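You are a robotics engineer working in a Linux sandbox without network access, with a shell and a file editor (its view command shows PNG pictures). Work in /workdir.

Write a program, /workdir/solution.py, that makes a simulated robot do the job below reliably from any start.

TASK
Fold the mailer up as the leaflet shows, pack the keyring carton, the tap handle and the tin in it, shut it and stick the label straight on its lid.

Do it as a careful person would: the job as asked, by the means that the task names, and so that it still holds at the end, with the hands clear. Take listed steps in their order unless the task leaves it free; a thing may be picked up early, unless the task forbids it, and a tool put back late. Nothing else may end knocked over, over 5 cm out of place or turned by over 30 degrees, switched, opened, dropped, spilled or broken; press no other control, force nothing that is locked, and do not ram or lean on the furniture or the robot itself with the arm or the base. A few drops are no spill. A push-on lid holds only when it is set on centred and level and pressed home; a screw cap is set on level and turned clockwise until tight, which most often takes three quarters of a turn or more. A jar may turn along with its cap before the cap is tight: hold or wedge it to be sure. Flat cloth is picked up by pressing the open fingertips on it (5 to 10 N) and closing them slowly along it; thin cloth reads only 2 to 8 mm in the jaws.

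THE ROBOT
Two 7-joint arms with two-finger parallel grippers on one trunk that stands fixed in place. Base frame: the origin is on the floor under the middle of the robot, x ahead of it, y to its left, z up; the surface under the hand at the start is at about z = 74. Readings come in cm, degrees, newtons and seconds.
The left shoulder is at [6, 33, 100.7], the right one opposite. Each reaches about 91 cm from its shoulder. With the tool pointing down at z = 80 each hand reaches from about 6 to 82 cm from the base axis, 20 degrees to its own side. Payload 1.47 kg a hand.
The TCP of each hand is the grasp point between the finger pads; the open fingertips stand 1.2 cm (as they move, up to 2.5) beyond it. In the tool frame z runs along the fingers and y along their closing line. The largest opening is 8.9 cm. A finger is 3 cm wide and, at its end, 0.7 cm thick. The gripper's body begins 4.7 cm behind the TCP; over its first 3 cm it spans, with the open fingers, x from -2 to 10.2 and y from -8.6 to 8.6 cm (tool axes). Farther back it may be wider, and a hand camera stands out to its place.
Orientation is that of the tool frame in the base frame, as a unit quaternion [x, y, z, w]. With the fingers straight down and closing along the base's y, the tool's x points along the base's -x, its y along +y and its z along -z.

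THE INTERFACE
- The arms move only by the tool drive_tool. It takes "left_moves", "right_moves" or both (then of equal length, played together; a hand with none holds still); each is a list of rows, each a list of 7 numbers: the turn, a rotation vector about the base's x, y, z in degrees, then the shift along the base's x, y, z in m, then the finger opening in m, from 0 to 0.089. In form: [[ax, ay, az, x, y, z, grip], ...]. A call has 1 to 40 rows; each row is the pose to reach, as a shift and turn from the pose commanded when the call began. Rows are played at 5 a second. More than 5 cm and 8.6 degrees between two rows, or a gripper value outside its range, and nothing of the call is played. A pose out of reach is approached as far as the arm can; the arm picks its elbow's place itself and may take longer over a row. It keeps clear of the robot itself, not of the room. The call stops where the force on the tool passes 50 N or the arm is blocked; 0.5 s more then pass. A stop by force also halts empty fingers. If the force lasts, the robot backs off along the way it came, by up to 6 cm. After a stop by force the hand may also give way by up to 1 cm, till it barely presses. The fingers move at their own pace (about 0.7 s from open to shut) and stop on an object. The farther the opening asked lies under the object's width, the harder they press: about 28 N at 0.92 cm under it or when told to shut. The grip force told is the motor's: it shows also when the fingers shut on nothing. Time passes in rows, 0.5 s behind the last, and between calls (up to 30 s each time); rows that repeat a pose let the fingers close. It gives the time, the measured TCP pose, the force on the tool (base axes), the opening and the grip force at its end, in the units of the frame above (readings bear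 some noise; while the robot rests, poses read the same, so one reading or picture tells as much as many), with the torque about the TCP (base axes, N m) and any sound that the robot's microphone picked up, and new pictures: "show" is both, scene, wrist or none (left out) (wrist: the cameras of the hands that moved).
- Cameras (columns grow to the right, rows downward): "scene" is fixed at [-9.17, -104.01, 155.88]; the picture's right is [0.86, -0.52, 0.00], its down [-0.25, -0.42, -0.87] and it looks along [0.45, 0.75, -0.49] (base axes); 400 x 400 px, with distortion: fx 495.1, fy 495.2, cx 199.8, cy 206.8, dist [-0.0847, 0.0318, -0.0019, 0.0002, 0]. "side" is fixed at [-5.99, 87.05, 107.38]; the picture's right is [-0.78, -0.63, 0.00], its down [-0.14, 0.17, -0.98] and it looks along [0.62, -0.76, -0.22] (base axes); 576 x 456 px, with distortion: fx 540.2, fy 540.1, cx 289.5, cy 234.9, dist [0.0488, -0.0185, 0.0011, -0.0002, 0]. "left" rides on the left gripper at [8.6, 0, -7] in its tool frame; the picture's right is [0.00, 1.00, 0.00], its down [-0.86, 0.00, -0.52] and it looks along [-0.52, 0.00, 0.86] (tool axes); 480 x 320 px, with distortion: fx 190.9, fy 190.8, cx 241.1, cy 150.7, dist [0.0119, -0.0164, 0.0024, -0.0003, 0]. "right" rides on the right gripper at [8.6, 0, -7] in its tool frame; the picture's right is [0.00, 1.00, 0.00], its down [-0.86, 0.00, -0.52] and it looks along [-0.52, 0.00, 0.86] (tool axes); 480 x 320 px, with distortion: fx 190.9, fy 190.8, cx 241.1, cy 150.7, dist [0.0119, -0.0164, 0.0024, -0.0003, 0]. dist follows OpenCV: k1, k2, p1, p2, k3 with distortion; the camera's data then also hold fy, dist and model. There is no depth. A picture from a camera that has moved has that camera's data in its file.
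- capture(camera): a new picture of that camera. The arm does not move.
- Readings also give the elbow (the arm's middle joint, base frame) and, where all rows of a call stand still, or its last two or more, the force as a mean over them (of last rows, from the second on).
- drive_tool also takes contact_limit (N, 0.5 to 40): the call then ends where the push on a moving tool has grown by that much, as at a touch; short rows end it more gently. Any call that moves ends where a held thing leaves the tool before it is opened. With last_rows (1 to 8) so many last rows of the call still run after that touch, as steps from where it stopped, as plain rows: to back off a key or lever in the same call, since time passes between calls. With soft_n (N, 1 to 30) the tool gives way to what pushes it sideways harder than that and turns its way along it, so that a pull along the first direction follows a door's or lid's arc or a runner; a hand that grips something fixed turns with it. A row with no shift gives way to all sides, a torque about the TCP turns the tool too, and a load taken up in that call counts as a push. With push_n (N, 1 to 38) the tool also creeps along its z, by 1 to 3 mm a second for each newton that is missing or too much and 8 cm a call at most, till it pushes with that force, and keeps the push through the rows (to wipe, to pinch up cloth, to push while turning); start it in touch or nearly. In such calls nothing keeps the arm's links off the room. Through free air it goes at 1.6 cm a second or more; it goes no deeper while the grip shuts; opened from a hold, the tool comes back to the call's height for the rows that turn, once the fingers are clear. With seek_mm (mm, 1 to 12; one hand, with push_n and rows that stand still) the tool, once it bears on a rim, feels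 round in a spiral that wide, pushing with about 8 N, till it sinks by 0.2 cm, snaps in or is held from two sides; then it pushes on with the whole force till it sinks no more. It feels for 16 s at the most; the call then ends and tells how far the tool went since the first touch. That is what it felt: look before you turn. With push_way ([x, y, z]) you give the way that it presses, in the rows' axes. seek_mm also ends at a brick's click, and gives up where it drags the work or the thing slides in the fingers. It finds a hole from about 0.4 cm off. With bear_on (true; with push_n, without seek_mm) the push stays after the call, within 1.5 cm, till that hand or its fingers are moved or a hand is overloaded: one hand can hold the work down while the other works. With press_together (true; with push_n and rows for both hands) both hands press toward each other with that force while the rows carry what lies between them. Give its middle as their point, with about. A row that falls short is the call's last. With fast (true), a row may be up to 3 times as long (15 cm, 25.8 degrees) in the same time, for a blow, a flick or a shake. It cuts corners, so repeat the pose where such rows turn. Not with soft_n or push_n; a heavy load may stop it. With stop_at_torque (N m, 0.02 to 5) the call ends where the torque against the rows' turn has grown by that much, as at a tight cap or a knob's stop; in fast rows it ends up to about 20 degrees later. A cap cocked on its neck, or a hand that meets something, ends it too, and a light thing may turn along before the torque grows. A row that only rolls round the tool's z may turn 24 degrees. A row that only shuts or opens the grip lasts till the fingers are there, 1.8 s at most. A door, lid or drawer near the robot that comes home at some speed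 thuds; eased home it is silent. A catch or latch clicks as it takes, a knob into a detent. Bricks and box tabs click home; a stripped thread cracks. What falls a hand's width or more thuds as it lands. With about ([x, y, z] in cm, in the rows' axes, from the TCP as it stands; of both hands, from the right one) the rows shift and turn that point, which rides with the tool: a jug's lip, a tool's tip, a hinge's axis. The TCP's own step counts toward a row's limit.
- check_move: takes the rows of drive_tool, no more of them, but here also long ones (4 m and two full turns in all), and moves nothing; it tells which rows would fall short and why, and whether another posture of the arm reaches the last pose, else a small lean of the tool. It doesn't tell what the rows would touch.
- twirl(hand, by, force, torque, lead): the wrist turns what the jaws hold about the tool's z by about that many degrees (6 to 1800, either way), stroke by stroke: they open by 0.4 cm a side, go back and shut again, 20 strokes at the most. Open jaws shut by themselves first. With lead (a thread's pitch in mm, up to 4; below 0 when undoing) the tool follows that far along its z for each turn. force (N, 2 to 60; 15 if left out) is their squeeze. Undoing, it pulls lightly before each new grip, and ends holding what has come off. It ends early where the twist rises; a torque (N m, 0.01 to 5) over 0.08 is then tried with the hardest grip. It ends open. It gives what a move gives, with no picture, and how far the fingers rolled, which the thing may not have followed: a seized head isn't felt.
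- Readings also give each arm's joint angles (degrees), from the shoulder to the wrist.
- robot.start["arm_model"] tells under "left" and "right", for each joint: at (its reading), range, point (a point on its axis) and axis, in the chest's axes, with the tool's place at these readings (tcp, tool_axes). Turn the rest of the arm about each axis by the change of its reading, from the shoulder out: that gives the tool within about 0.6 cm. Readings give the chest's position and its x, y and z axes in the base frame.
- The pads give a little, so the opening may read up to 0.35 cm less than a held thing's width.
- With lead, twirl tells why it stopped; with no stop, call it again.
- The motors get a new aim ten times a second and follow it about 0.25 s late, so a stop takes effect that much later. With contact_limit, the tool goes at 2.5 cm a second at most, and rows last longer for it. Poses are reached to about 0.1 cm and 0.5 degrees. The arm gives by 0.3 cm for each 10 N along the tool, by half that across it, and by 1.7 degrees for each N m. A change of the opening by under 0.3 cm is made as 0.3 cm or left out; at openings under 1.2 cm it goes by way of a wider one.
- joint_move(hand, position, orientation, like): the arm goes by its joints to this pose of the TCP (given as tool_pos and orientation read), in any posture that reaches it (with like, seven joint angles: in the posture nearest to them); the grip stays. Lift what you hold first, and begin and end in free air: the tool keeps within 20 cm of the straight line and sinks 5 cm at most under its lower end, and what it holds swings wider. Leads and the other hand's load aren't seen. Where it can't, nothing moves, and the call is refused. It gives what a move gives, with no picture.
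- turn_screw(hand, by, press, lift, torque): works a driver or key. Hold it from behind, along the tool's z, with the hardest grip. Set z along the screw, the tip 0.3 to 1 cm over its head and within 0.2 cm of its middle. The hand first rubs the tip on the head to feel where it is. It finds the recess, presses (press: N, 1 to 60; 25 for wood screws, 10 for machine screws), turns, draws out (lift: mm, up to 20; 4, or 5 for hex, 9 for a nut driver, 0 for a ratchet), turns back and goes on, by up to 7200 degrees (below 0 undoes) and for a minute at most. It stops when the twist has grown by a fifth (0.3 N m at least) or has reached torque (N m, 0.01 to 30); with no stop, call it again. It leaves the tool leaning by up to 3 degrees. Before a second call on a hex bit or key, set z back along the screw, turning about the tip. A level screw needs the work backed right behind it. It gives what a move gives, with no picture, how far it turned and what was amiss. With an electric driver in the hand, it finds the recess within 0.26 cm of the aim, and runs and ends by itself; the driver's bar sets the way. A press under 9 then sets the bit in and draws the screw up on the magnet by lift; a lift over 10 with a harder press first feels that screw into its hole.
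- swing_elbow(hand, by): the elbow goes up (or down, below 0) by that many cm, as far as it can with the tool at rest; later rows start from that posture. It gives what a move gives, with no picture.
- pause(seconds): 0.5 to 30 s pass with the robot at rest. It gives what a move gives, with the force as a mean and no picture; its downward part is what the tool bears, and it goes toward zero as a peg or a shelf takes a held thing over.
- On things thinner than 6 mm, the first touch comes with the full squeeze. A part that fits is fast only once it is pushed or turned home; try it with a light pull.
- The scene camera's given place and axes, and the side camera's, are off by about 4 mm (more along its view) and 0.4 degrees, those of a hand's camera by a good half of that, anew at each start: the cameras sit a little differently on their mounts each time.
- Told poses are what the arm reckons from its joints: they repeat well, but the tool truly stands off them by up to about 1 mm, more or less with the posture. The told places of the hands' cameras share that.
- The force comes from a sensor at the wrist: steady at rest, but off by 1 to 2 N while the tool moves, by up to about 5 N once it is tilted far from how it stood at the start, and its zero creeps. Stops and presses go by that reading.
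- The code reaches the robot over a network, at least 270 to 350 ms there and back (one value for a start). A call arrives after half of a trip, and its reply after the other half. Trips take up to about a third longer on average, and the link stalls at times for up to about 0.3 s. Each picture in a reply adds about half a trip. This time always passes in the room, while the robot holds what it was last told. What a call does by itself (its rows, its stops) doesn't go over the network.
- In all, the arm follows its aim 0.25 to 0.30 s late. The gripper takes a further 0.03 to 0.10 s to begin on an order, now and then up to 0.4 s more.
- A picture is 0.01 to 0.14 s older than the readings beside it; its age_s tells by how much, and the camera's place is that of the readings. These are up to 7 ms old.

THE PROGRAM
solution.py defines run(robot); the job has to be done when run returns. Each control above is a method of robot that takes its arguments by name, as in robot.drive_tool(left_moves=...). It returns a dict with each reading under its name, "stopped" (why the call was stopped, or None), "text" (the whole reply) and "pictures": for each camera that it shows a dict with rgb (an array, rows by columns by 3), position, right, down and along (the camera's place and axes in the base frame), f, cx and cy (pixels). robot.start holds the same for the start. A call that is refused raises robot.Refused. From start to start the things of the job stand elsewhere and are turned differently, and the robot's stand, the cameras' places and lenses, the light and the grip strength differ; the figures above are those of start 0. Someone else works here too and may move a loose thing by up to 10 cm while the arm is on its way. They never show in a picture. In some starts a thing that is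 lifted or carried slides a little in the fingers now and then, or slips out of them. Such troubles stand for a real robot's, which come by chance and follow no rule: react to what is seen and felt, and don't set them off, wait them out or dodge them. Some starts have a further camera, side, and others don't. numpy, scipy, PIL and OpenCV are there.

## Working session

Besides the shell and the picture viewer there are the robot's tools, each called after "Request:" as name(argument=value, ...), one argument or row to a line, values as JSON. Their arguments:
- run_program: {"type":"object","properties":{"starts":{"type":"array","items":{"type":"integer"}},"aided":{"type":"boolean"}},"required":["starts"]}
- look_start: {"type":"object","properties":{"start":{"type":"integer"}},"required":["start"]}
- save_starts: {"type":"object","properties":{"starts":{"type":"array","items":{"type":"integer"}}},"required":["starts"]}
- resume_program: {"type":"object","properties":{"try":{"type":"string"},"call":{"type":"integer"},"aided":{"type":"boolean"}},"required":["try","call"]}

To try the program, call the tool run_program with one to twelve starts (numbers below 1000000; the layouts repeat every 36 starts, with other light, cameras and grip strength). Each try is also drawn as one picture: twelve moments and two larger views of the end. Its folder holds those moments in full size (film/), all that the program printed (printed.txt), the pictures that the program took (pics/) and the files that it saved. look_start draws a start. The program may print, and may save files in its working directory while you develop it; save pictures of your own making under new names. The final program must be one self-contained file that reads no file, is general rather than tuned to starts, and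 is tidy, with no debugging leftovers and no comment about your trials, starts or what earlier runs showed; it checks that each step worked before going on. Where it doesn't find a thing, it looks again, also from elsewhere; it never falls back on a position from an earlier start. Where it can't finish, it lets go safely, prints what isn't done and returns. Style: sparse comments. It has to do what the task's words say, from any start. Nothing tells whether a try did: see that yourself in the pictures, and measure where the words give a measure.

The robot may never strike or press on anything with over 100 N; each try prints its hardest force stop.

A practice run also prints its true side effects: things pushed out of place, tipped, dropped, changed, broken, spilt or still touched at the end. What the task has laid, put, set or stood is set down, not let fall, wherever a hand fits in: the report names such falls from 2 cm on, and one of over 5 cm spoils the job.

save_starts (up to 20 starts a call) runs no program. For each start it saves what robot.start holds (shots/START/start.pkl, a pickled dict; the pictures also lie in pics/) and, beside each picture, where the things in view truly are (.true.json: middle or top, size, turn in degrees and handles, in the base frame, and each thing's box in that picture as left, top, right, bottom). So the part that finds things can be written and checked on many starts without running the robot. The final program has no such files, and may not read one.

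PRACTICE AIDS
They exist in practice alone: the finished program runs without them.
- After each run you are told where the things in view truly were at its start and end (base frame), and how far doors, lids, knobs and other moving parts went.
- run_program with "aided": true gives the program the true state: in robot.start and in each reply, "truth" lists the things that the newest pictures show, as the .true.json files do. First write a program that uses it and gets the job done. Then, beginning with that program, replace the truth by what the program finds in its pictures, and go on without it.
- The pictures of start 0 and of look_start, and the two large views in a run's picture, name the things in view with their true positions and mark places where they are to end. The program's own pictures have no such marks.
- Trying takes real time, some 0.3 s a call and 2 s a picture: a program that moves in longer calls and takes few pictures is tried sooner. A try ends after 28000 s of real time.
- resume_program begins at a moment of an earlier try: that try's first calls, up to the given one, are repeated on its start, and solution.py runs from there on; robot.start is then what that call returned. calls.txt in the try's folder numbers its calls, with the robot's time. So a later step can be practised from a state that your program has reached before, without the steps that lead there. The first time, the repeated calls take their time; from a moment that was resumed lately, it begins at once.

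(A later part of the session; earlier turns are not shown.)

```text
Trouble: stopped in row 2 (left hand): the force on the tool passed its limit at 50 N (the readings are from after the stop); the commanded pose is now the measured one
The mailer is packed, shut and labelled.

start 506: the program ran to its end; ended at 1071 s after 478 calls; force stops 0; side effects: none; picture: runs/076_start506/film.png
truly, at the start (base frame, cm): mailer middle [40.0, 12.0, 74.1], turned -119.0 degrees; keyring carton middle [64.0, 29.5, 74.8], turned -45.0 degrees; mailer inside top [40.4, 11.8, 74.3], turned -119.0 degrees; tap handle middle [33.8, 48.0, 74.9], turned -89.0 degrees; tin middle [57.4, 48.0, 74.9], turned -148.0 degrees; label middle [50.1, -28.0, 81.6], turned -70.0 degrees; mailer right back ear middle [42.0, -1.9, 74.1], turned to 0.0 degrees (shut 90.0, open 0.0); mailer right lid wing middle [49.7, -5.5, 74.1], turned to 0.0 degrees (shut 90.0, open 0.0); mailer back wall middle [47.5, 7.9, 74.1], turned to -0.0 degrees (shut 90.0, open 0.0); mailer lid middle [54.9, 3.9, 74.1], turned to -0.0 degrees (shut 90.0, open 0.0); mailer right outer wall middle [33.9, 0.9, 74.1], turned to -0.0 degrees (shut 90.0, open 0.0); mailer right wall top middle [32.1, -2.4, 74.1], turned to -0.0 degrees (shut 90.0, open 0.0); mailer tuck flap middle [61.9, 0.1, 74.1], turned to -0.0 degrees (shut 90.0, open 0.0); mailer right inner wall middle [30.3, -5.6, 74.1], turned to -0.0 degrees (shut 90.0, open 0.0); mailer left back ear middle [52.8, 17.9, 74.1], turned to 0.0 degrees (shut 90.0, open 0.0); mailer left lid wing middle [60.0, 13.3, 74.1], turned to 0.0 degrees (shut 90.0, open 0.0)
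truly, at the end (base frame, cm): mailer middle [46.4, 18.7, 74.1], turned -105.0 degrees; keyring carton middle [47.0, 18.9, 75.1], turned -15.0 degrees; mailer inside top [46.8, 18.6, 74.3], turned -105.0 degrees; tap handle middle [45.9, 19.1, 78.7], turned -109.0 degrees; tin middle [46.5, 19.0, 76.9], turned -150.0 degrees; label middle [45.9, 17.1, 80.9], turned -105.0 degrees; mailer right wall top middle [44.1, 10.0, 80.9], turned to 91.0 degrees (shut 90.0, open 0.0); mailer left wall top middle [48.8, 27.4, 80.9], turned to 93.6 degrees (shut 90.0, open 0.0); mailer right front ear middle [41.3, 10.8, 77.4], turned to 89.5 degrees (shut 90.0, open 0.0); mailer right outer wall middle [44.0, 9.7, 77.6], turned to 89.6 degrees (shut 90.0, open 0.0); mailer right lid wing middle [44.5, 10.9, 78.2], turned to 93.4 degrees (shut 90.0, open 0.0); mailer right inner wall middle [44.2, 10.4, 77.6], turned to 88.4 degrees (shut 90.0, open 0.0); mailer left front ear middle [46.0, 28.2, 77.4], turned to 89.5 degrees (shut 90.0, open 0.0); mailer right back ear middle [46.8, 9.3, 77.4], turned to 89.5 degrees (shut 90.0, open 0.0); mailer left outer wall middle [48.9, 27.7, 77.6], turned to 89.6 degrees (shut 90.0, open 0.0); mailer left lid wing middle [48.8, 26.5, 78.2], turned to 91.5 degrees (shut 90.0, open 0.0)
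truly, parts that move: mailer right back ear turns from 90 (shut) to 0 (open) degrees: 0 at the start, -54.1 to 166.7 on the way, 89.5 at the end; mailer right lid wing turns from 90 (shut) to 0 (open) degrees: 0 at the start, 0 to 170.1 on the way, 93.4 at the end; mailer back wall turns from 90 (shut) to 0 (open) degrees: -0 at the start, -0 to 155 on the way, 91.1 at the end; mailer lid turns from 90 (shut) to 0 (open) degrees: -0 at the start, -3.8 to 91.5 on the way, 91.5 at the end; mailer right outer wall turns from 90 (shut) to 0 (open) degrees: -0 at the start, -1.1 to 90.4 on the way, 89.6 at the end; mailer right wall top turns from 90 (shut) to 0 (open) degrees: -0 at the start, -1 to 98.9 on the way, 91 at the end; mailer tuck flap turns from 90 (shut) to 0 (open) degrees: -0 at the start, -2.6 to 116 on the way, 88.1 at the end; mailer right inner wall turns from 90 (shut) to 0 (open) degrees: -0 at the start, -0 to 110 on the way, 88.4 at the end
Trouble: the inner wall does not go down
The mailer is packed, shut and labelled.

start 507: the program ran to its end; ended at 1043 s after 483 calls; force stops 0; side effects: none; picture: runs/076_start507/film.png
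truly, at the start (base frame, cm): mailer middle [57.7, 13.0, 74.1], turned -64.0 degrees; keyring carton middle [60.6, 46.0, 74.8], turned 128.0 degrees; mailer inside top [58.0, 13.2, 74.3], turned -64.0 degrees; tap handle middle [77.8, 49.0, 74.9], turned -71.0 degrees; tin middle [83.6, 36.9, 74.9], turned -82.0 degrees; label middle [74.5, -15.8, 81.6], turned -63.0 degrees; mailer right front ear middle [55.1, -0.8, 74.1], turned to -0.0 degrees (shut 90.0, open 0.0); mailer front wall middle [50.0, 9.2, 74.1], turned to 0.0 degrees (shut 90.0, open 0.0); mailer left inner wall middle [48.7, 31.1, 74.1], turned to -0.0 degrees (shut 90.0, open 0.0); mailer left wall top middle [50.4, 27.8, 74.1], turned to -0.0 degrees (shut 90.0, open 0.0); mailer right outer wall middle [63.3, 1.6, 74.1], turned to -0.0 degrees (shut 90.0, open 0.0); mailer right wall top middle [65.0, -1.8, 74.1], turned to -0.0 degrees (shut 90.0, open 0.0); mailer left outer wall middle [52.0, 24.4, 74.1], turned to -0.0 degrees (shut 90.0, open 0.0); mailer right inner wall middle [66.6, -5.0, 74.1], turned to -0.0 degrees (shut 90.0, open 0.0); mailer left front ear middle [45.1, 19.4, 74.1], turned to -0.0 degrees (shut 90.0, open 0.0); mailer left back ear middle [60.2, 26.8, 74.1], turned to 0.0 degrees (shut 90.0, open 0.0)
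truly, at the end (base frame, cm): mailer middle [50.8, 12.1, 74.1], turned -85.0 degrees; keyring carton middle [51.5, 11.9, 75.1], turned -175.0 degrees; mailer inside top [51.2, 12.1, 74.3], turned -85.0 degrees; tap handle middle [50.6, 11.7, 78.7], turned -87.0 degrees; tin middle [50.8, 11.8, 76.9], turned -76.0 degrees; label middle [51.4, 10.3, 80.9], turned -84.0 degrees; mailer left wall top middle [50.0, 21.0, 80.9], turned to 93.0 degrees (shut 90.0, open 0.0); mailer right wall top middle [51.7, 3.1, 80.9], turned to 90.9 degrees (shut 90.0, open 0.0); mailer left front ear middle [47.1, 20.8, 77.4], turned to 89.5 degrees (shut 90.0, open 0.0); mailer right front ear middle [48.8, 2.8, 77.4], turned to 89.4 degrees (shut 90.0, open 0.0); mailer left outer wall middle [49.9, 21.4, 77.6], turned to 89.6 degrees (shut 90.0, open 0.0); mailer left lid wing middle [50.3, 20.1, 78.2], turned to 93.7 degrees (shut 90.0, open 0.0); mailer right outer wall middle [51.7, 2.7, 77.6], turned to 89.6 degrees (shut 90.0, open 0.0); mailer left inner wall middle [50.0, 20.7, 77.6], turned to 86.3 degrees (shut 90.0, open 0.0); mailer right lid wing middle [51.8, 4.0, 78.2], turned to 93.0 degrees (shut 90.0, open 0.0); mailer right inner wall middle [51.6, 3.5, 77.6], turned to 88.5 degrees (shut 90.0, open 0.0)
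truly, parts that move: mailer right front ear turns from 90 (shut) to 0 (open) degrees: -0 at the start, -0 to 166.7 on the way, 89.4 at the end; mailer front wall turns from 90 (shut) to 0 (open) degrees: 0 at the start, -0.1 to 131.6 on the way, 89.3 at the end; mailer left inner wall turns from 90 (shut) to 0 (open) degrees: -0 at the start, -0 to 110.2 on the way, 86.3 at the end; mailer left wall top turns from 90 (shut) to 0 (open) degrees: -0 at the start, -0.9 to 99 on the way, 93 at the end; mailer right outer wall turns from 90 (shut) to 0 (open) degrees: -0 at the start, -1.1 to 90.4 on the way, 89.6 at the end; mailer right wall top turns from 90 (shut) to 0 (open) degrees: -0 at the start, -1 to 99.1 on the way, 90.9 at the end; mailer left outer wall turns from 90 (shut) to 0 (open) degrees: -0 at the start, -0 to 90.4 on the way, 89.6 at the end; mailer right inner wall turns from 90 (shut) to 0 (open) degrees: -0 at the start, -0 to 109 on the way, 88.5 at the end
Trouble: there was nothing to press on
The mailer is packed, shut and labelled.

start 508: the program ran to its end; ended at 1004 s after 456 calls; force stops 1, the hardest at 50 N; side effects: none; picture: runs/076_start508/film.png
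truly, at the start (base frame, cm): mailer middle [51.0, -1.1, 74.1], turned -79.0 degrees; keyring carton middle [61.1, 38.3, 74.8], turned 94.0 degrees; mailer inside top [51.4, -1.0, 74.3], turned -79.0 degrees; tap handle middle [48.4, 38.0, 74.9], turned -110.0 degrees; tin middle [35.4, 27.7, 74.9], turned 90.0 degrees; label middle [54.0, -37.0, 81.6], turned -78.0 degrees; mailer front wall middle [42.6, -2.6, 74.1], turned to 0.0 degrees (shut 90.0, open 0.0); mailer right front ear middle [44.8, -13.7, 74.1], turned to -0.0 degrees (shut 90.0, open 0.0); mailer right outer wall middle [53.4, -13.6, 74.1], turned to -0.0 degrees (shut 90.0, open 0.0); mailer right wall top middle [54.1, -17.3, 74.1], turned to -0.0 degrees (shut 90.0, open 0.0); mailer left inner wall middle [47.3, 18.7, 74.1], turned to -0.0 degrees (shut 90.0, open 0.0); mailer back wall middle [59.4, 0.5, 74.1], turned to -0.0 degrees (shut 90.0, open 0.0); mailer right back ear middle [61.3, -10.6, 74.1], turned to 0.0 degrees (shut 90.0, open 0.0); mailer right inner wall middle [54.7, -20.8, 74.1], turned to -0.0 degrees (shut 90.0, open 0.0); mailer left front ear middle [40.7, 8.5, 74.1], turned to -0.0 degrees (shut 90.0, open 0.0); leaflet middle [80.8, 38.2, 87.3], turned -102.0 degrees
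truly, at the end (base frame, cm): mailer middle [49.6, 10.0, 74.1], turned -83.0 degrees; keyring carton middle [50.3, 9.5, 75.1], turned 7.0 degrees; mailer inside top [50.0, 10.1, 74.3], turned -83.0 degrees; tap handle middle [49.0, 9.8, 78.7], turned -86.0 degrees; tin middle [49.4, 9.6, 76.9], turned 88.0 degrees; label middle [50.3, 7.8, 80.9], turned -84.0 degrees; mailer left wall top middle [48.6, 19.0, 80.9], turned to 93.2 degrees (shut 90.0, open 0.0); mailer right wall top middle [50.6, 1.0, 80.9], turned to 91.6 degrees (shut 90.0, open 0.0); mailer left front ear middle [45.7, 18.6, 77.4], turned to 89.5 degrees (shut 90.0, open 0.0); mailer right front ear middle [47.7, 0.7, 77.4], turned to 89.5 degrees (shut 90.0, open 0.0); mailer left outer wall middle [48.6, 19.3, 77.6], turned to 89.6 degrees (shut 90.0, open 0.0); mailer left lid wing middle [48.9, 18.0, 78.2], turned to 93.3 degrees (shut 90.0, open 0.0); mailer left inner wall middle [48.6, 18.6, 77.6], turned to 86.2 degrees (shut 90.0, open 0.0); mailer right outer wall middle [50.7, 0.7, 77.6], turned to 89.6 degrees (shut 90.0, open 0.0); mailer right lid wing middle [50.7, 1.9, 78.2], turned to 90.5 degrees (shut 90.0, open 0.0); mailer right inner wall middle [50.6, 1.4, 77.6], turned to 87.8 degrees (shut 90.0, open 0.0)
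truly, parts that move: mailer front wall turns from 90 (shut) to 0 (open) degrees: 0 at the start, 0 to 132.1 on the way, 89.3 at the end; mailer right front ear turns from 90 (shut) to 0 (open) degrees: -0 at the start, -0 to 171.9 on the way, 89.5 at the end; mailer right outer wall turns from 90 (shut) to 0 (open) degrees: -0 at the start, -0.2 to 90.4 on the way, 89.6 at the end; mailer right wall top turns from 90 (shut) to 0 (open) degrees: -0 at the start, -1.1 to 99.1 on the way, 91.6 at the end; mailer left inner wall turns from 90 (shut) to 0 (open) degrees: -0 at the start, -0 to 110.4 on the way, 86.2 at the end; mailer back wall turns from 90 (shut) to 0 (open) degrees: -0 at the start, -0 to 161 on the way, 91.1 at the end; mailer right back ear turns from 90 (shut) to 0 (open) degrees: 0 at the start, -73.2 to 159.4 on the way, 89.5 at the end; mailer right inner wall turns from 90 (shut) to 0 (open) degrees: -0 at the start, -0 to 109.1 on the way, 87.8 at the end
Trouble: stopped in row 1 (left hand): the force on the tool passed its limit at 50 N (the readings are from after the stop); the commanded pose is now the measured one
Trouble: the tin is not between the fingers
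The mailer is packed, shut and labelled.

start 509: the program ran to its end; ended at 1058 s after 479 calls; force stops 0; side effects: none; picture: runs/076_start509/film.png
truly, at the start (base frame, cm): mailer middle [53.9, 9.0, 74.1], turned -95.0 degrees; keyring carton middle [45.1, 40.4, 74.8], turned -98.0 degrees; mailer inside top [54.3, 9.0, 74.3], turned -95.0 degrees; tap handle middle [36.4, 26.4, 74.9], turned -68.0 degrees; tin middle [56.5, 41.8, 74.9], turned 4.0 degrees; label middle [60.4, -17.9, 81.6], turned -102.0 degrees; mailer left inner wall middle [55.7, 29.1, 74.1], turned to -0.0 degrees (shut 90.0, open 0.0); mailer left wall top middle [55.3, 25.4, 74.1], turned to -0.0 degrees (shut 90.0, open 0.0); mailer left front ear middle [46.5, 21.0, 74.1], turned to -0.0 degrees (shut 90.0, open 0.0); mailer left outer wall middle [55.0, 21.7, 74.1], turned to -0.0 degrees (shut 90.0, open 0.0); mailer right front ear middle [44.5, -1.5, 74.1], turned to -0.0 degrees (shut 90.0, open 0.0); mailer right wall top middle [52.5, -7.4, 74.1], turned to -0.0 degrees (shut 90.0, open 0.0); mailer right inner wall middle [52.1, -11.0, 74.1], turned to -0.0 degrees (shut 90.0, open 0.0); mailer right outer wall middle [52.8, -3.7, 74.1], turned to -0.0 degrees (shut 90.0, open 0.0); mailer left back ear middle [63.3, 19.5, 74.1], turned to 0.0 degrees (shut 90.0, open 0.0); mailer front wall middle [45.4, 9.8, 74.1], turned to 0.0 degrees (shut 90.0, open 0.0)
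truly, at the end (base frame, cm): mailer middle [42.8, 7.6, 74.1], turned -93.0 degrees; keyring carton middle [43.3, 7.8, 75.1], turned 177.0 degrees; mailer inside top [43.2, 7.6, 74.3], turned -93.0 degrees; tap handle middle [41.9, 7.7, 78.7], turned -96.0 degrees; tin middle [42.6, 7.8, 76.9], turned 5.0 degrees; label middle [42.7, 5.6, 80.9], turned -92.0 degrees; mailer right wall top middle [42.2, -1.4, 80.9], turned to 92.1 degrees (shut 90.0, open 0.0); mailer left wall top middle [43.3, 16.6, 80.9], turned to 93.7 degrees (shut 90.0, open 0.0); mailer right front ear middle [39.3, -1.2, 77.4], turned to 89.5 degrees (shut 90.0, open 0.0); mailer left front ear middle [40.4, 16.8, 77.4], turned to 89.5 degrees (shut 90.0, open 0.0); mailer right outer wall middle [42.2, -1.8, 77.6], turned to 89.6 degrees (shut 90.0, open 0.0); mailer right lid wing middle [42.5, -0.5, 78.2], turned to 92.1 degrees (shut 90.0, open 0.0); mailer right inner wall middle [42.3, -1.0, 77.6], turned to 87.3 degrees (shut 90.0, open 0.0); mailer left outer wall middle [43.3, 16.9, 77.6], turned to 89.6 degrees (shut 90.0, open 0.0); mailer left lid wing middle [43.5, 15.7, 78.2], turned to 90.5 degrees (shut 90.0, open 0.0); mailer left inner wall middle [43.3, 16.2, 77.6], turned to 85.7 degrees (shut 90.0, open 0.0)
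truly, parts that move: mailer left inner wall turns from 90 (shut) to 0 (open) degrees: -0 at the start, -0 to 107.1 on the way, 85.7 at the end; mailer left wall top turns from 90 (shut) to 0 (open) degrees: -0 at the start, -1 to 99.1 on the way, 93.7 at the end; mailer left front ear turns from 90 (shut) to 0 (open) degrees: -0 at the start, -0 to 171.7 on the way, 89.5 at the end; mailer left outer wall turns from 90 (shut) to 0 (open) degrees: -0 at the start, -0 to 90.4 on the way, 89.6 at the end; mailer right front ear turns from 90 (shut) to 0 (open) degrees: -0 at the start, -0 to 172 on the way, 89.5 at the end; mailer right wall top turns from 90 (shut) to 0 (open) degrees: -0 at the start, -0.9 to 99.1 on the way, 92.1 at the end; mailer right inner wall turns from 90 (shut) to 0 (open) degrees: -0 at the start, -0 to 109.9 on the way, 87.3 at the end; mailer right outer wall turns from 90 (shut) to 0 (open) degrees: -0 at the start, -0.5 to 90.4 on the way, 89.6 at the end
The mailer is packed, shut and labelled.

start 510: the program ran to its end; ended at 1063 s after 484 calls; force stops 0; side effects: none; picture: runs/076_start510/film.png
truly, at the start (base frame, cm): mailer middle [55.8, -6.6, 74.1], turned -59.0 degrees; keyring carton middle [67.0, 23.9, 74.8], turned 77.0 degrees; mailer inside top [56.2, -6.3, 74.3], turned -59.0 degrees; tap handle middle [55.5, 22.9, 74.9], turned 61.0 degrees; tin middle [81.8, 26.1, 74.9], turned 96.0 degrees; label middle [71.0, -33.9, 81.6], turned -89.0 degrees; mailer left inner wall middle [45.4, 10.6, 74.1], turned to -0.0 degrees (shut 90.0, open 0.0); mailer front wall middle [48.6, -11.0, 74.1], turned to 0.0 degrees (shut 90.0, open 0.0); mailer right front ear middle [54.5, -20.5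, 74.1], turned to -0.0 degrees (shut 90.0, open 0.0); mailer left wall top middle [47.3, 7.5, 74.1], turned to -0.0 degrees (shut 90.0, open 0.0); mailer left back ear middle [57.2, 7.4, 74.1], turned to 0.0 degrees (shut 90.0, open 0.0); mailer left outer wall middle [49.2, 4.3, 74.1], turned to -0.0 degrees (shut 90.0, open 0.0); mailer left front ear middle [42.8, -1.3, 74.1], turned to -0.0 degrees (shut 90.0, open 0.0); mailer left lid wing middle [64.7, 11.4, 74.1], turned to 0.0 degrees (shut 90.0, open 0.0); mailer right outer wall middle [62.5, -17.4, 74.1], turned to -0.0 degrees (shut 90.0, open 0.0); mailer right wall top middle [64.4, -20.6, 74.1], turned to -0.0 degrees (shut 90.0, open 0.0)
truly, at the end (base frame, cm): mailer middle [50.1, 14.5, 74.1], turned -81.0 degrees; keyring carton middle [50.8, 14.5, 75.1], turned 9.0 degrees; mailer inside top [50.5, 14.5, 74.3], turned -81.0 degrees; tap handle middle [49.2, 14.5, 78.7], turned 102.0 degrees; tin middle [49.7, 14.2, 76.9], turned 99.0 degrees; label middle [50.8, 12.3, 80.9], turned -80.0 degrees; mailer left wall top middle [48.7, 23.4, 80.9], turned to 93.7 degrees (shut 90.0, open 0.0); mailer right wall top middle [51.6, 5.6, 80.9], turned to 91.2 degrees (shut 90.0, open 0.0); mailer left front ear middle [45.8, 22.9, 77.4], turned to 89.5 degrees (shut 90.0, open 0.0); mailer right front ear middle [48.7, 5.1, 77.4], turned to 89.5 degrees (shut 90.0, open 0.0); mailer left outer wall middle [48.6, 23.7, 77.6], turned to 89.6 degrees (shut 90.0, open 0.0); mailer left lid wing middle [49.0, 22.5, 78.2], turned to 92.8 degrees (shut 90.0, open 0.0); mailer right outer wall middle [51.6, 5.2, 77.6], turned to 89.6 degrees (shut 90.0, open 0.0); mailer left inner wall middle [48.7, 23.0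, 77.6], turned to 85.7 degrees (shut 90.0, open 0.0); mailer right lid wing middle [51.6, 6.5, 78.2], turned to 91.3 degrees (shut 90.0, open 0.0); mailer right inner wall middle [51.5, 5.9, 77.6], turned to 88.2 degrees (shut 90.0, open 0.0)
truly, parts that move: mailer left inner wall turns from 90 (shut) to 0 (open) degrees: -0 at the start, -0 to 109.5 on the way, 85.7 at the end; mailer front wall turns from 90 (shut) to 0 (open) degrees: 0 at the start, 0 to 130.6 on the way, 89.3 at the end; mailer right front ear turns from 90 (shut) to 0 (open) degrees: -0 at the start, -0 to 172 on the way, 89.5 at the end; mailer left wall top turns from 90 (shut) to 0 (open) degrees: -0 at the start, -1 to 99.1 on the way, 93.7 at the end; mailer left back ear turns from 90 (shut) to 0 (open) degrees: 0 at the start, -69.5 to 163.4 on the way, 89.5 at the end; mailer left outer wall turns from 90 (shut) to 0 (open) degrees: -0 at the start, -0 to 90.4 on the way, 89.6 at the end; mailer left front ear turns from 90 (shut) to 0 (open) degrees: -0 at the start, -0 to 171.7 on the way, 89.5 at the end; mailer left lid wing turns from 90 (shut) to 0 (open) degrees: 0 at the start, 0 to 166.2 on the way, 92.8 at the end
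Trouble: there was nothing to press on
The mailer is packed, shut and labelled.

start 511: the program ran to its end; ended at 1027 s after 485 calls; force stops 0; side effects: none; picture: runs/076_start511/film.png
truly, at the start (base frame, cm): mailer middle [53.5, -7.3, 74.1], turned -83.0 degrees; keyring carton middle [70.0, 27.2, 74.8], turned -178.0 degrees; mailer inside top [53.9, -7.3, 74.3], turned -83.0 degrees; tap handle middle [60.5, 17.7, 74.9], turned 100.0 degrees; tin middle [52.2, 26.8, 74.9], turned -50.0 degrees; label middle [48.7, -45.7, 81.6], turned -60.0 degrees; mailer front wall middle [45.1, -8.3, 74.1], turned to 0.0 degrees (shut 90.0, open 0.0); mailer right front ear middle [46.5, -19.5, 74.1], turned to -0.0 degrees (shut 90.0, open 0.0); mailer right outer wall middle [55.0, -20.0, 74.1], turned to -0.0 degrees (shut 90.0, open 0.0); mailer right wall top middle [55.4, -23.7, 74.1], turned to -0.0 degrees (shut 90.0, open 0.0); mailer left front ear middle [43.9, 2.9, 74.1], turned to -0.0 degrees (shut 90.0, open 0.0); mailer right inner wall middle [55.9, -27.3, 74.1], turned to -0.0 degrees (shut 90.0, open 0.0); mailer right back ear middle [63.2, -17.5, 74.1], turned to 0.0 degrees (shut 90.0, open 0.0); mailer back wall middle [62.0, -6.3, 74.1], turned to -0.0 degrees (shut 90.0, open 0.0); mailer left inner wall middle [51.2, 12.7, 74.1], turned to -0.0 degrees (shut 90.0, open 0.0); mailer left wall top middle [51.6, 9.1, 74.1], turned to -0.0 degrees (shut 90.0, open 0.0)
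truly, at the end (base frame, cm): mailer middle [51.6, 12.4, 74.1], turned -78.0 degrees; keyring carton middle [52.3, 12.3, 75.1], turned -168.0 degrees; mailer inside top [52.0, 12.4, 74.3], turned -78.0 degrees; tap handle middle [51.1, 12.1, 78.7], turned 104.0 degrees; tin middle [51.6, 12.2, 76.9], turned -47.0 degrees; label middle [52.2, 10.3, 80.9], turned -77.0 degrees; mailer left wall top middle [49.7, 21.2, 80.9], turned to 93.6 degrees (shut 90.0, open 0.0); mailer right wall top middle [53.5, 3.5, 80.9], turned to 91.5 degrees (shut 90.0, open 0.0); mailer left front ear middle [46.8, 20.5, 77.4], turned to 89.5 degrees (shut 90.0, open 0.0); mailer right front ear middle [50.7, 2.9, 77.4], turned to 89.5 degrees (shut 90.0, open 0.0); mailer left outer wall middle [49.6, 21.5, 77.6], turned to 89.6 degrees (shut 90.0, open 0.0); mailer left lid wing middle [50.1, 20.3, 78.2], turned to 93.7 degrees (shut 90.0, open 0.0); mailer right outer wall middle [53.6, 3.2, 77.6], turned to 89.6 degrees (shut 90.0, open 0.0); mailer right lid wing middle [53.5, 4.4, 78.2], turned to 90.9 degrees (shut 90.0, open 0.0); mailer left inner wall middle [49.8, 20.8, 77.6], turned to 85.8 degrees (shut 90.0, open 0.0); mailer right inner wall middle [53.4, 3.9, 77.6], turned to 87.9 degrees (shut 90.0, open 0.0)
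truly, parts that move: mailer front wall turns from 90 (shut) to 0 (open) degrees: 0 at the start, 0 to 131.4 on the way, 89.3 at the end; mailer right front ear turns from 90 (shut) to 0 (open) degrees: -0 at the start, -0 to 172 on the way, 89.5 at the end; mailer right outer wall turns from 90 (shut) to 0 (open) degrees: -0 at the start, -0.4 to 90.4 on the way, 89.6 at the end; mailer right wall top turns from 90 (shut) to 0 (open) degrees: -0 at the start, -0.9 to 99.2 on the way, 91.5 at the end; mailer left front ear turns from 90 (shut) to 0 (open) degrees: -0 at the start, -0 to 168.1 on the way, 89.5 at the end; mailer right inner wall turns from 90 (shut) to 0 (open) degrees: -0 at the start, -0 to 109 on the way, 87.9 at the end; mailer right back ear turns from 90 (shut) to 0 (open) degrees: 0 at the start, -69.4 to 158.5 on the way, 89.5 at the end; mailer back wall turns from 90 (shut) to 0 (open) degrees: -0 at the start, -0 to 159.8 on the way, 91.1 at the end
Trouble: the tap handle lies off centre in the fingers
The mailer is packed, shut and labelled.
```

```bash
cd /workdir && ls runs/076_start503 && tail -60 runs/076_start503/calls.txt | cut -c1-220
```

```text
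calls.txt
film
film.png
pics
printed.txt
solution.py
467 1024.2 s drive_tool
468 1030.3 s joint_move
469 1032.0 s swing_elbow
470 1033.2 s drive_tool
471 1035.1 s joint_move
472 1036.7 s swing_elbow
473 1037.9 s drive_tool
474 1039.6 s joint_move
475 1041.2 s swing_elbow
476 1044.0 s drive_tool
477 1045.2 s drive_tool
478 1048.0 s joint_move
479 1049.7 s drive_tool
480 1050.8 s drive_tool
481 1051.3 s capture
482 1051.9 s capture
483 1055.9 s drive_tool
484 1058.4 s joint_move
485 1060.1 s swing_elbow
486 1061.3 s drive_tool
487 1063.1 s joint_move
488 1064.8 s swing_elbow
489 1067.5 s drive_tool
490 1068.7 s drive_tool
491 1071.4 s joint_move
492 1072.9 s drive_tool
493 1074.0 s drive_tool
494 1074.4 s capture
495 1075.0 s capture
496 1078.2 s drive_tool
497 1080.6 s joint_move
498 1082.3 s swing_elbow
499 1083.5 s drive_tool
500 1085.3 s joint_move
501 1087.0 s swing_elbow
502 1089.9 s drive_tool
503 1091.2 s drive_tool
504 1094.0 s joint_move
505 1095.8 s drive_tool
506 1096.9 s drive_tool
507 1097.3 s capture
508 1097.9 s capture
509 1101.0 s drive_tool
510 1103.4 s joint_move
511 1105.0 s swing_elbow
512 1106.2 s drive_tool
513 1108.0 s joint_move
514 1109.8 s swing_elbow
515 1111.1 s drive_tool
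516 1112.8 s joint_move
517 1114.4 s swing_elbow
518 1117.2 s drive_tool
519 1118.5 s drive_tool
520 1121.1 s joint_move
521 1122.8 s drive_tool
522 1124.0 s drive_tool
523 1124.4 s capture
524 1125.0 s capture
525 1127.7 s drive_tool
526 1128.9 s drive_tool
```

View /workdir/runs/076_start503/film.png

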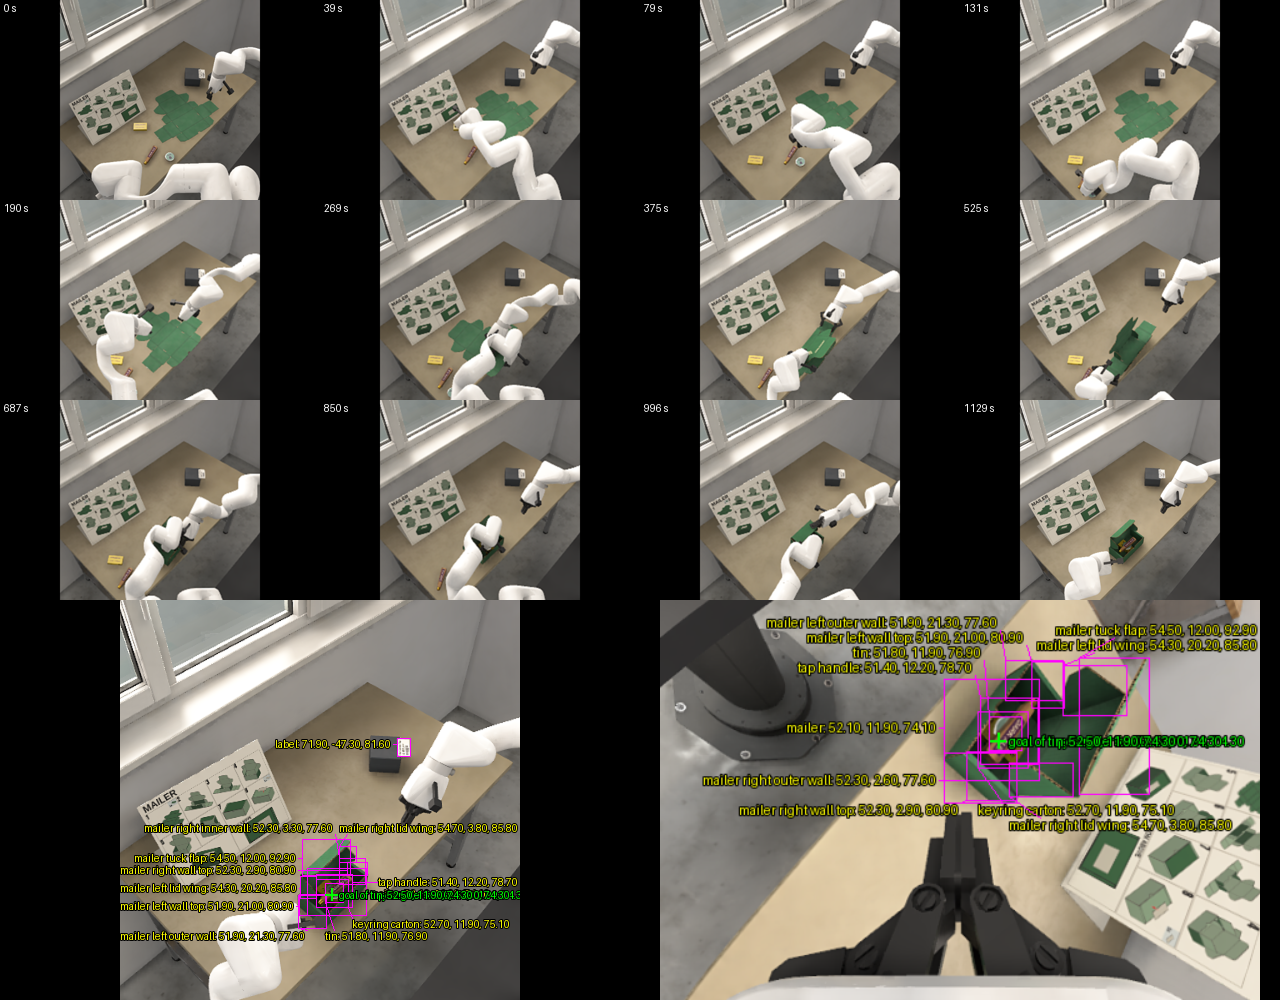

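```bash
cd /workdir && cat fake2.py | head -80; ls; sed -n 440,470p runs/076_start503/calls.txt
```

```text
import g0
from lay import *
import g_job
from g_job import *
import t5
class Fake:
    class Refused(Exception): pass
    def __init__(f,start):
        f.start=pickle.load(open(f'/workdir/shots/{start}/start.pkl','rb')); r=f.start
        f.ch={s:Chain(s,r['arm_model'][HAND[s]],r['chest position']) for s in HAND}
        f.q={s:np.array([r[HAND[s]+'_joint angles']],float) for s in HAND}
        f.p={s:(np.array(r[HAND[s]+'_tool_pos'],float),Rot.from_quat(r[HAND[s]+'_orientation']),8.9) for s in HAND}
        f.t=0; f.bad={}; f.jm=0; f.near={}
    def reply(f):
        r={'stopped':None,'text':'heard: click','clock':f.t,'pictures':{}}
        for s,h in HAND.items():
            r.update({h+'_tool_pos':f.p[s][0],h+'_orientation':f.p[s][1].as_quat(),h+'_opening':np.nan,h+'_ft_force':[np.nan]*3,h+'_joint angles':f.q[s][0]})
        return r
    def who(f):
        fr=sys._getframe(3); names=[]
        while fr: names.append(fr.f_code.co_name); fr=fr.f_back
        names=[n for n in names if n not in('go','send','together','prepare','attempt','held_work','pry','press','<lambda>','drive_tool')]
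        return '<'.join(names[:3] if names[0] in('travel',) else names[:1])
    def put(f,s,pose):
        c=f.ch[s]; room=c.follow(f.q[s],[pose])[0]; q0=f.q[s][0]; f.q[s],ok,P,SQ=c.reach(f.q[s],pose); f.p[s]=pose; q=f.q[s][0]; P=P[0]
        if room<0: 
            m={**{f'j{i+1}':min(q[i]-c.limits[i,0],c.limits[i,1]-q[i]) for i in range(7)},'reach':90 if ok[0] else -90,'str':q[3]-30,'bent':2*(168-q[3]),'sing':110*np.sqrt(np.linalg.eigvalsh(SQ)[0,0])-3,'fast':35-np.abs(q-q0).max(),'ez':2*(P[3,2]-92),'ey':2*(s*P[3,1]-12),'wz':4*(P[5,2]-84.5)}
            k=f.who()+'LR'[s<0]; f.bad[k]=min(f.bad.get(k,(99,)),(round(room),min(m,key=m.get)))
    def drive_tool(f,left_moves=None,right_moves=None,push_n=None,push_way=None,**kw):
        for s,w in ((1,left_moves),(-1,right_moves)):
          P=f.p[s]
          for r in w or []:
            extra=np.array(push_way)*0.8 if push_n and not push_way[2] else 0
            f.put(s,(P[0]+np.array(r[3:6])*100+extra,Rot.from_rotvec(np.radians(r[:3]))*P[1],r[6]*100))
        f.t+=0.9+0.2*len(left_moves or right_moves)
        return f.reply()
    def joint_move(f,hand,position,orientation,like):
        s=1 if hand=='left' else -1; pose=(np.array(position),Rot.from_quat(orientation),f.p[s][2])
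        f.q[s]=f.ch[s].reach(np.array([like],float),pose,60)[0]; f.p[s]=pose; f.t+=3; f.jm+=1
        return f.reply()
def sim(st):
    B,I,L,xe=layout(st); R=Fake(st); t0=time.time()
    class J(Job):
        def survey(j):
            for s in HAND: j.travel(s,[(np.array([52,24*s,TABLE+38]),tool(s,0,90),0)]); j.go_home(s)
            j.state=np.r_[B.o[:2],B.yaw,np.zeros(16)]; j.items=dict(I); j.label=L; j.edge=xe
            for c in [*j.arms.chains.values(),*R.ch.values()]: c.feeder=L.at([4.5,0,0])[:2]
            return Layout(j.arms,xe,END[st],L,t5.leaflet(st,B,I))
        def seek(j,item): j.travel(1,[overhead(1,j.items[item].o)])
        def seek_label(j): j.travel(-1,[overhead(-1,j.label.o)])
        def find_blank(j): pass
        def slide(j,poses,z,spots,*a):
            Job.slide(j,poses,z,spots,*a)
            if len(spots)==2 and z<76:
                p=poses[0]+0.7*(poses[-1]-poses[0]); j.state[:3]=*carried([(-PIVOT,0)],p)[0],p[2]; out.append('S')
        def slid(j,item): return 0,0
        def work_place(j,l): r=Job.work_place(j,l); out.append(f'{r[0].round().tolist()}{r[1]}r{r[2]:.0f}'.replace('.0','').replace(' ','')); return r
        def label_on_lid(j): return True
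        def label_grasp(j): r=Job.label_grasp(j); out.append(r); return r
        def look(j,e=None):
            for c,a in (e or {}).items(): j.state[3+CREASES.index(c)]=a
    out=[]; g_job.Job=J; g_job.print=lambda *a: None if a[0].startswith('The mailer is') else out.append(a); run(R); g_job.Job=Job
    print(st,f'T{R.t:.0f} jm{R.jm} cpu{time.time()-t0:.0f}',*out,R.bad,flush=True)
if __name__=='__main__':
    for st in map(int,sys.argv[1:]): sim(st)
__pycache__
arm.py
blank_avg.png
build.py
core.py
crop.py
dev.py
devnames.py
devtail.py
ed.py
exp.py
exp2.py
fake.py
fake2.py
fold.py
g0.py
geo.py
goals.pkl
keep
kin0.py
kin1.py
kin2.py
kin3.py
kin4.py
lay.py
leaf.py
lg.sh
mkjob.py
model.py
mont.py
old
p.py
pics
poses.pkl
r196.py
runs
shots
solution.py
src
start0
summ.py
t1.py
t10.py
t11.py
t12.py
t13.py
t14.py
t15.py
t16.py
t17.py
t18.py
t19.py
t2.py
t20.py
t21.py
t22.py
t23.py
t24.py
t25.py
t25b.py
t26.py
t27.py
t3.py
t30.py
t31.py
t32.py
t4.py
t5.py
t6.py
t7.py
t8.py
t9.py
t9_.py
ta.py
top.py
vis.py
vt.py
440 954.6 s capture
441 956.9 s drive_tool
442 958.9 s joint_move
443 961.1 s drive_tool
444 962.8 s drive_tool
445 964.5 s drive_tool
446 970.8 s drive_tool
447 973.3 s drive_tool
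448 974.9 s drive_tool
449 978.3 s drive_tool
450 978.6 s capture
451 979.2 s capture
452 987.4 s drive_tool
453 989.1 s drive_tool
454 991.9 s drive_tool
455 996.5 s drive_tool
456 999.4 s drive_tool
457 1001.1 s drive_tool
458 1006.9 s drive_tool
459 1007.3 s capture
460 1008.0 s capture
461 1011.3 s drive_tool
462 1013.4 s drive_tool
463 1015.3 s drive_tool
464 1019.6 s drive_tool
465 1020.0 s capture
466 1020.5 s capture
467 1024.2 s drive_tool
468 1030.3 s joint_move
469 1032.0 s swing_elbow
470 1033.2 s drive_tool
```

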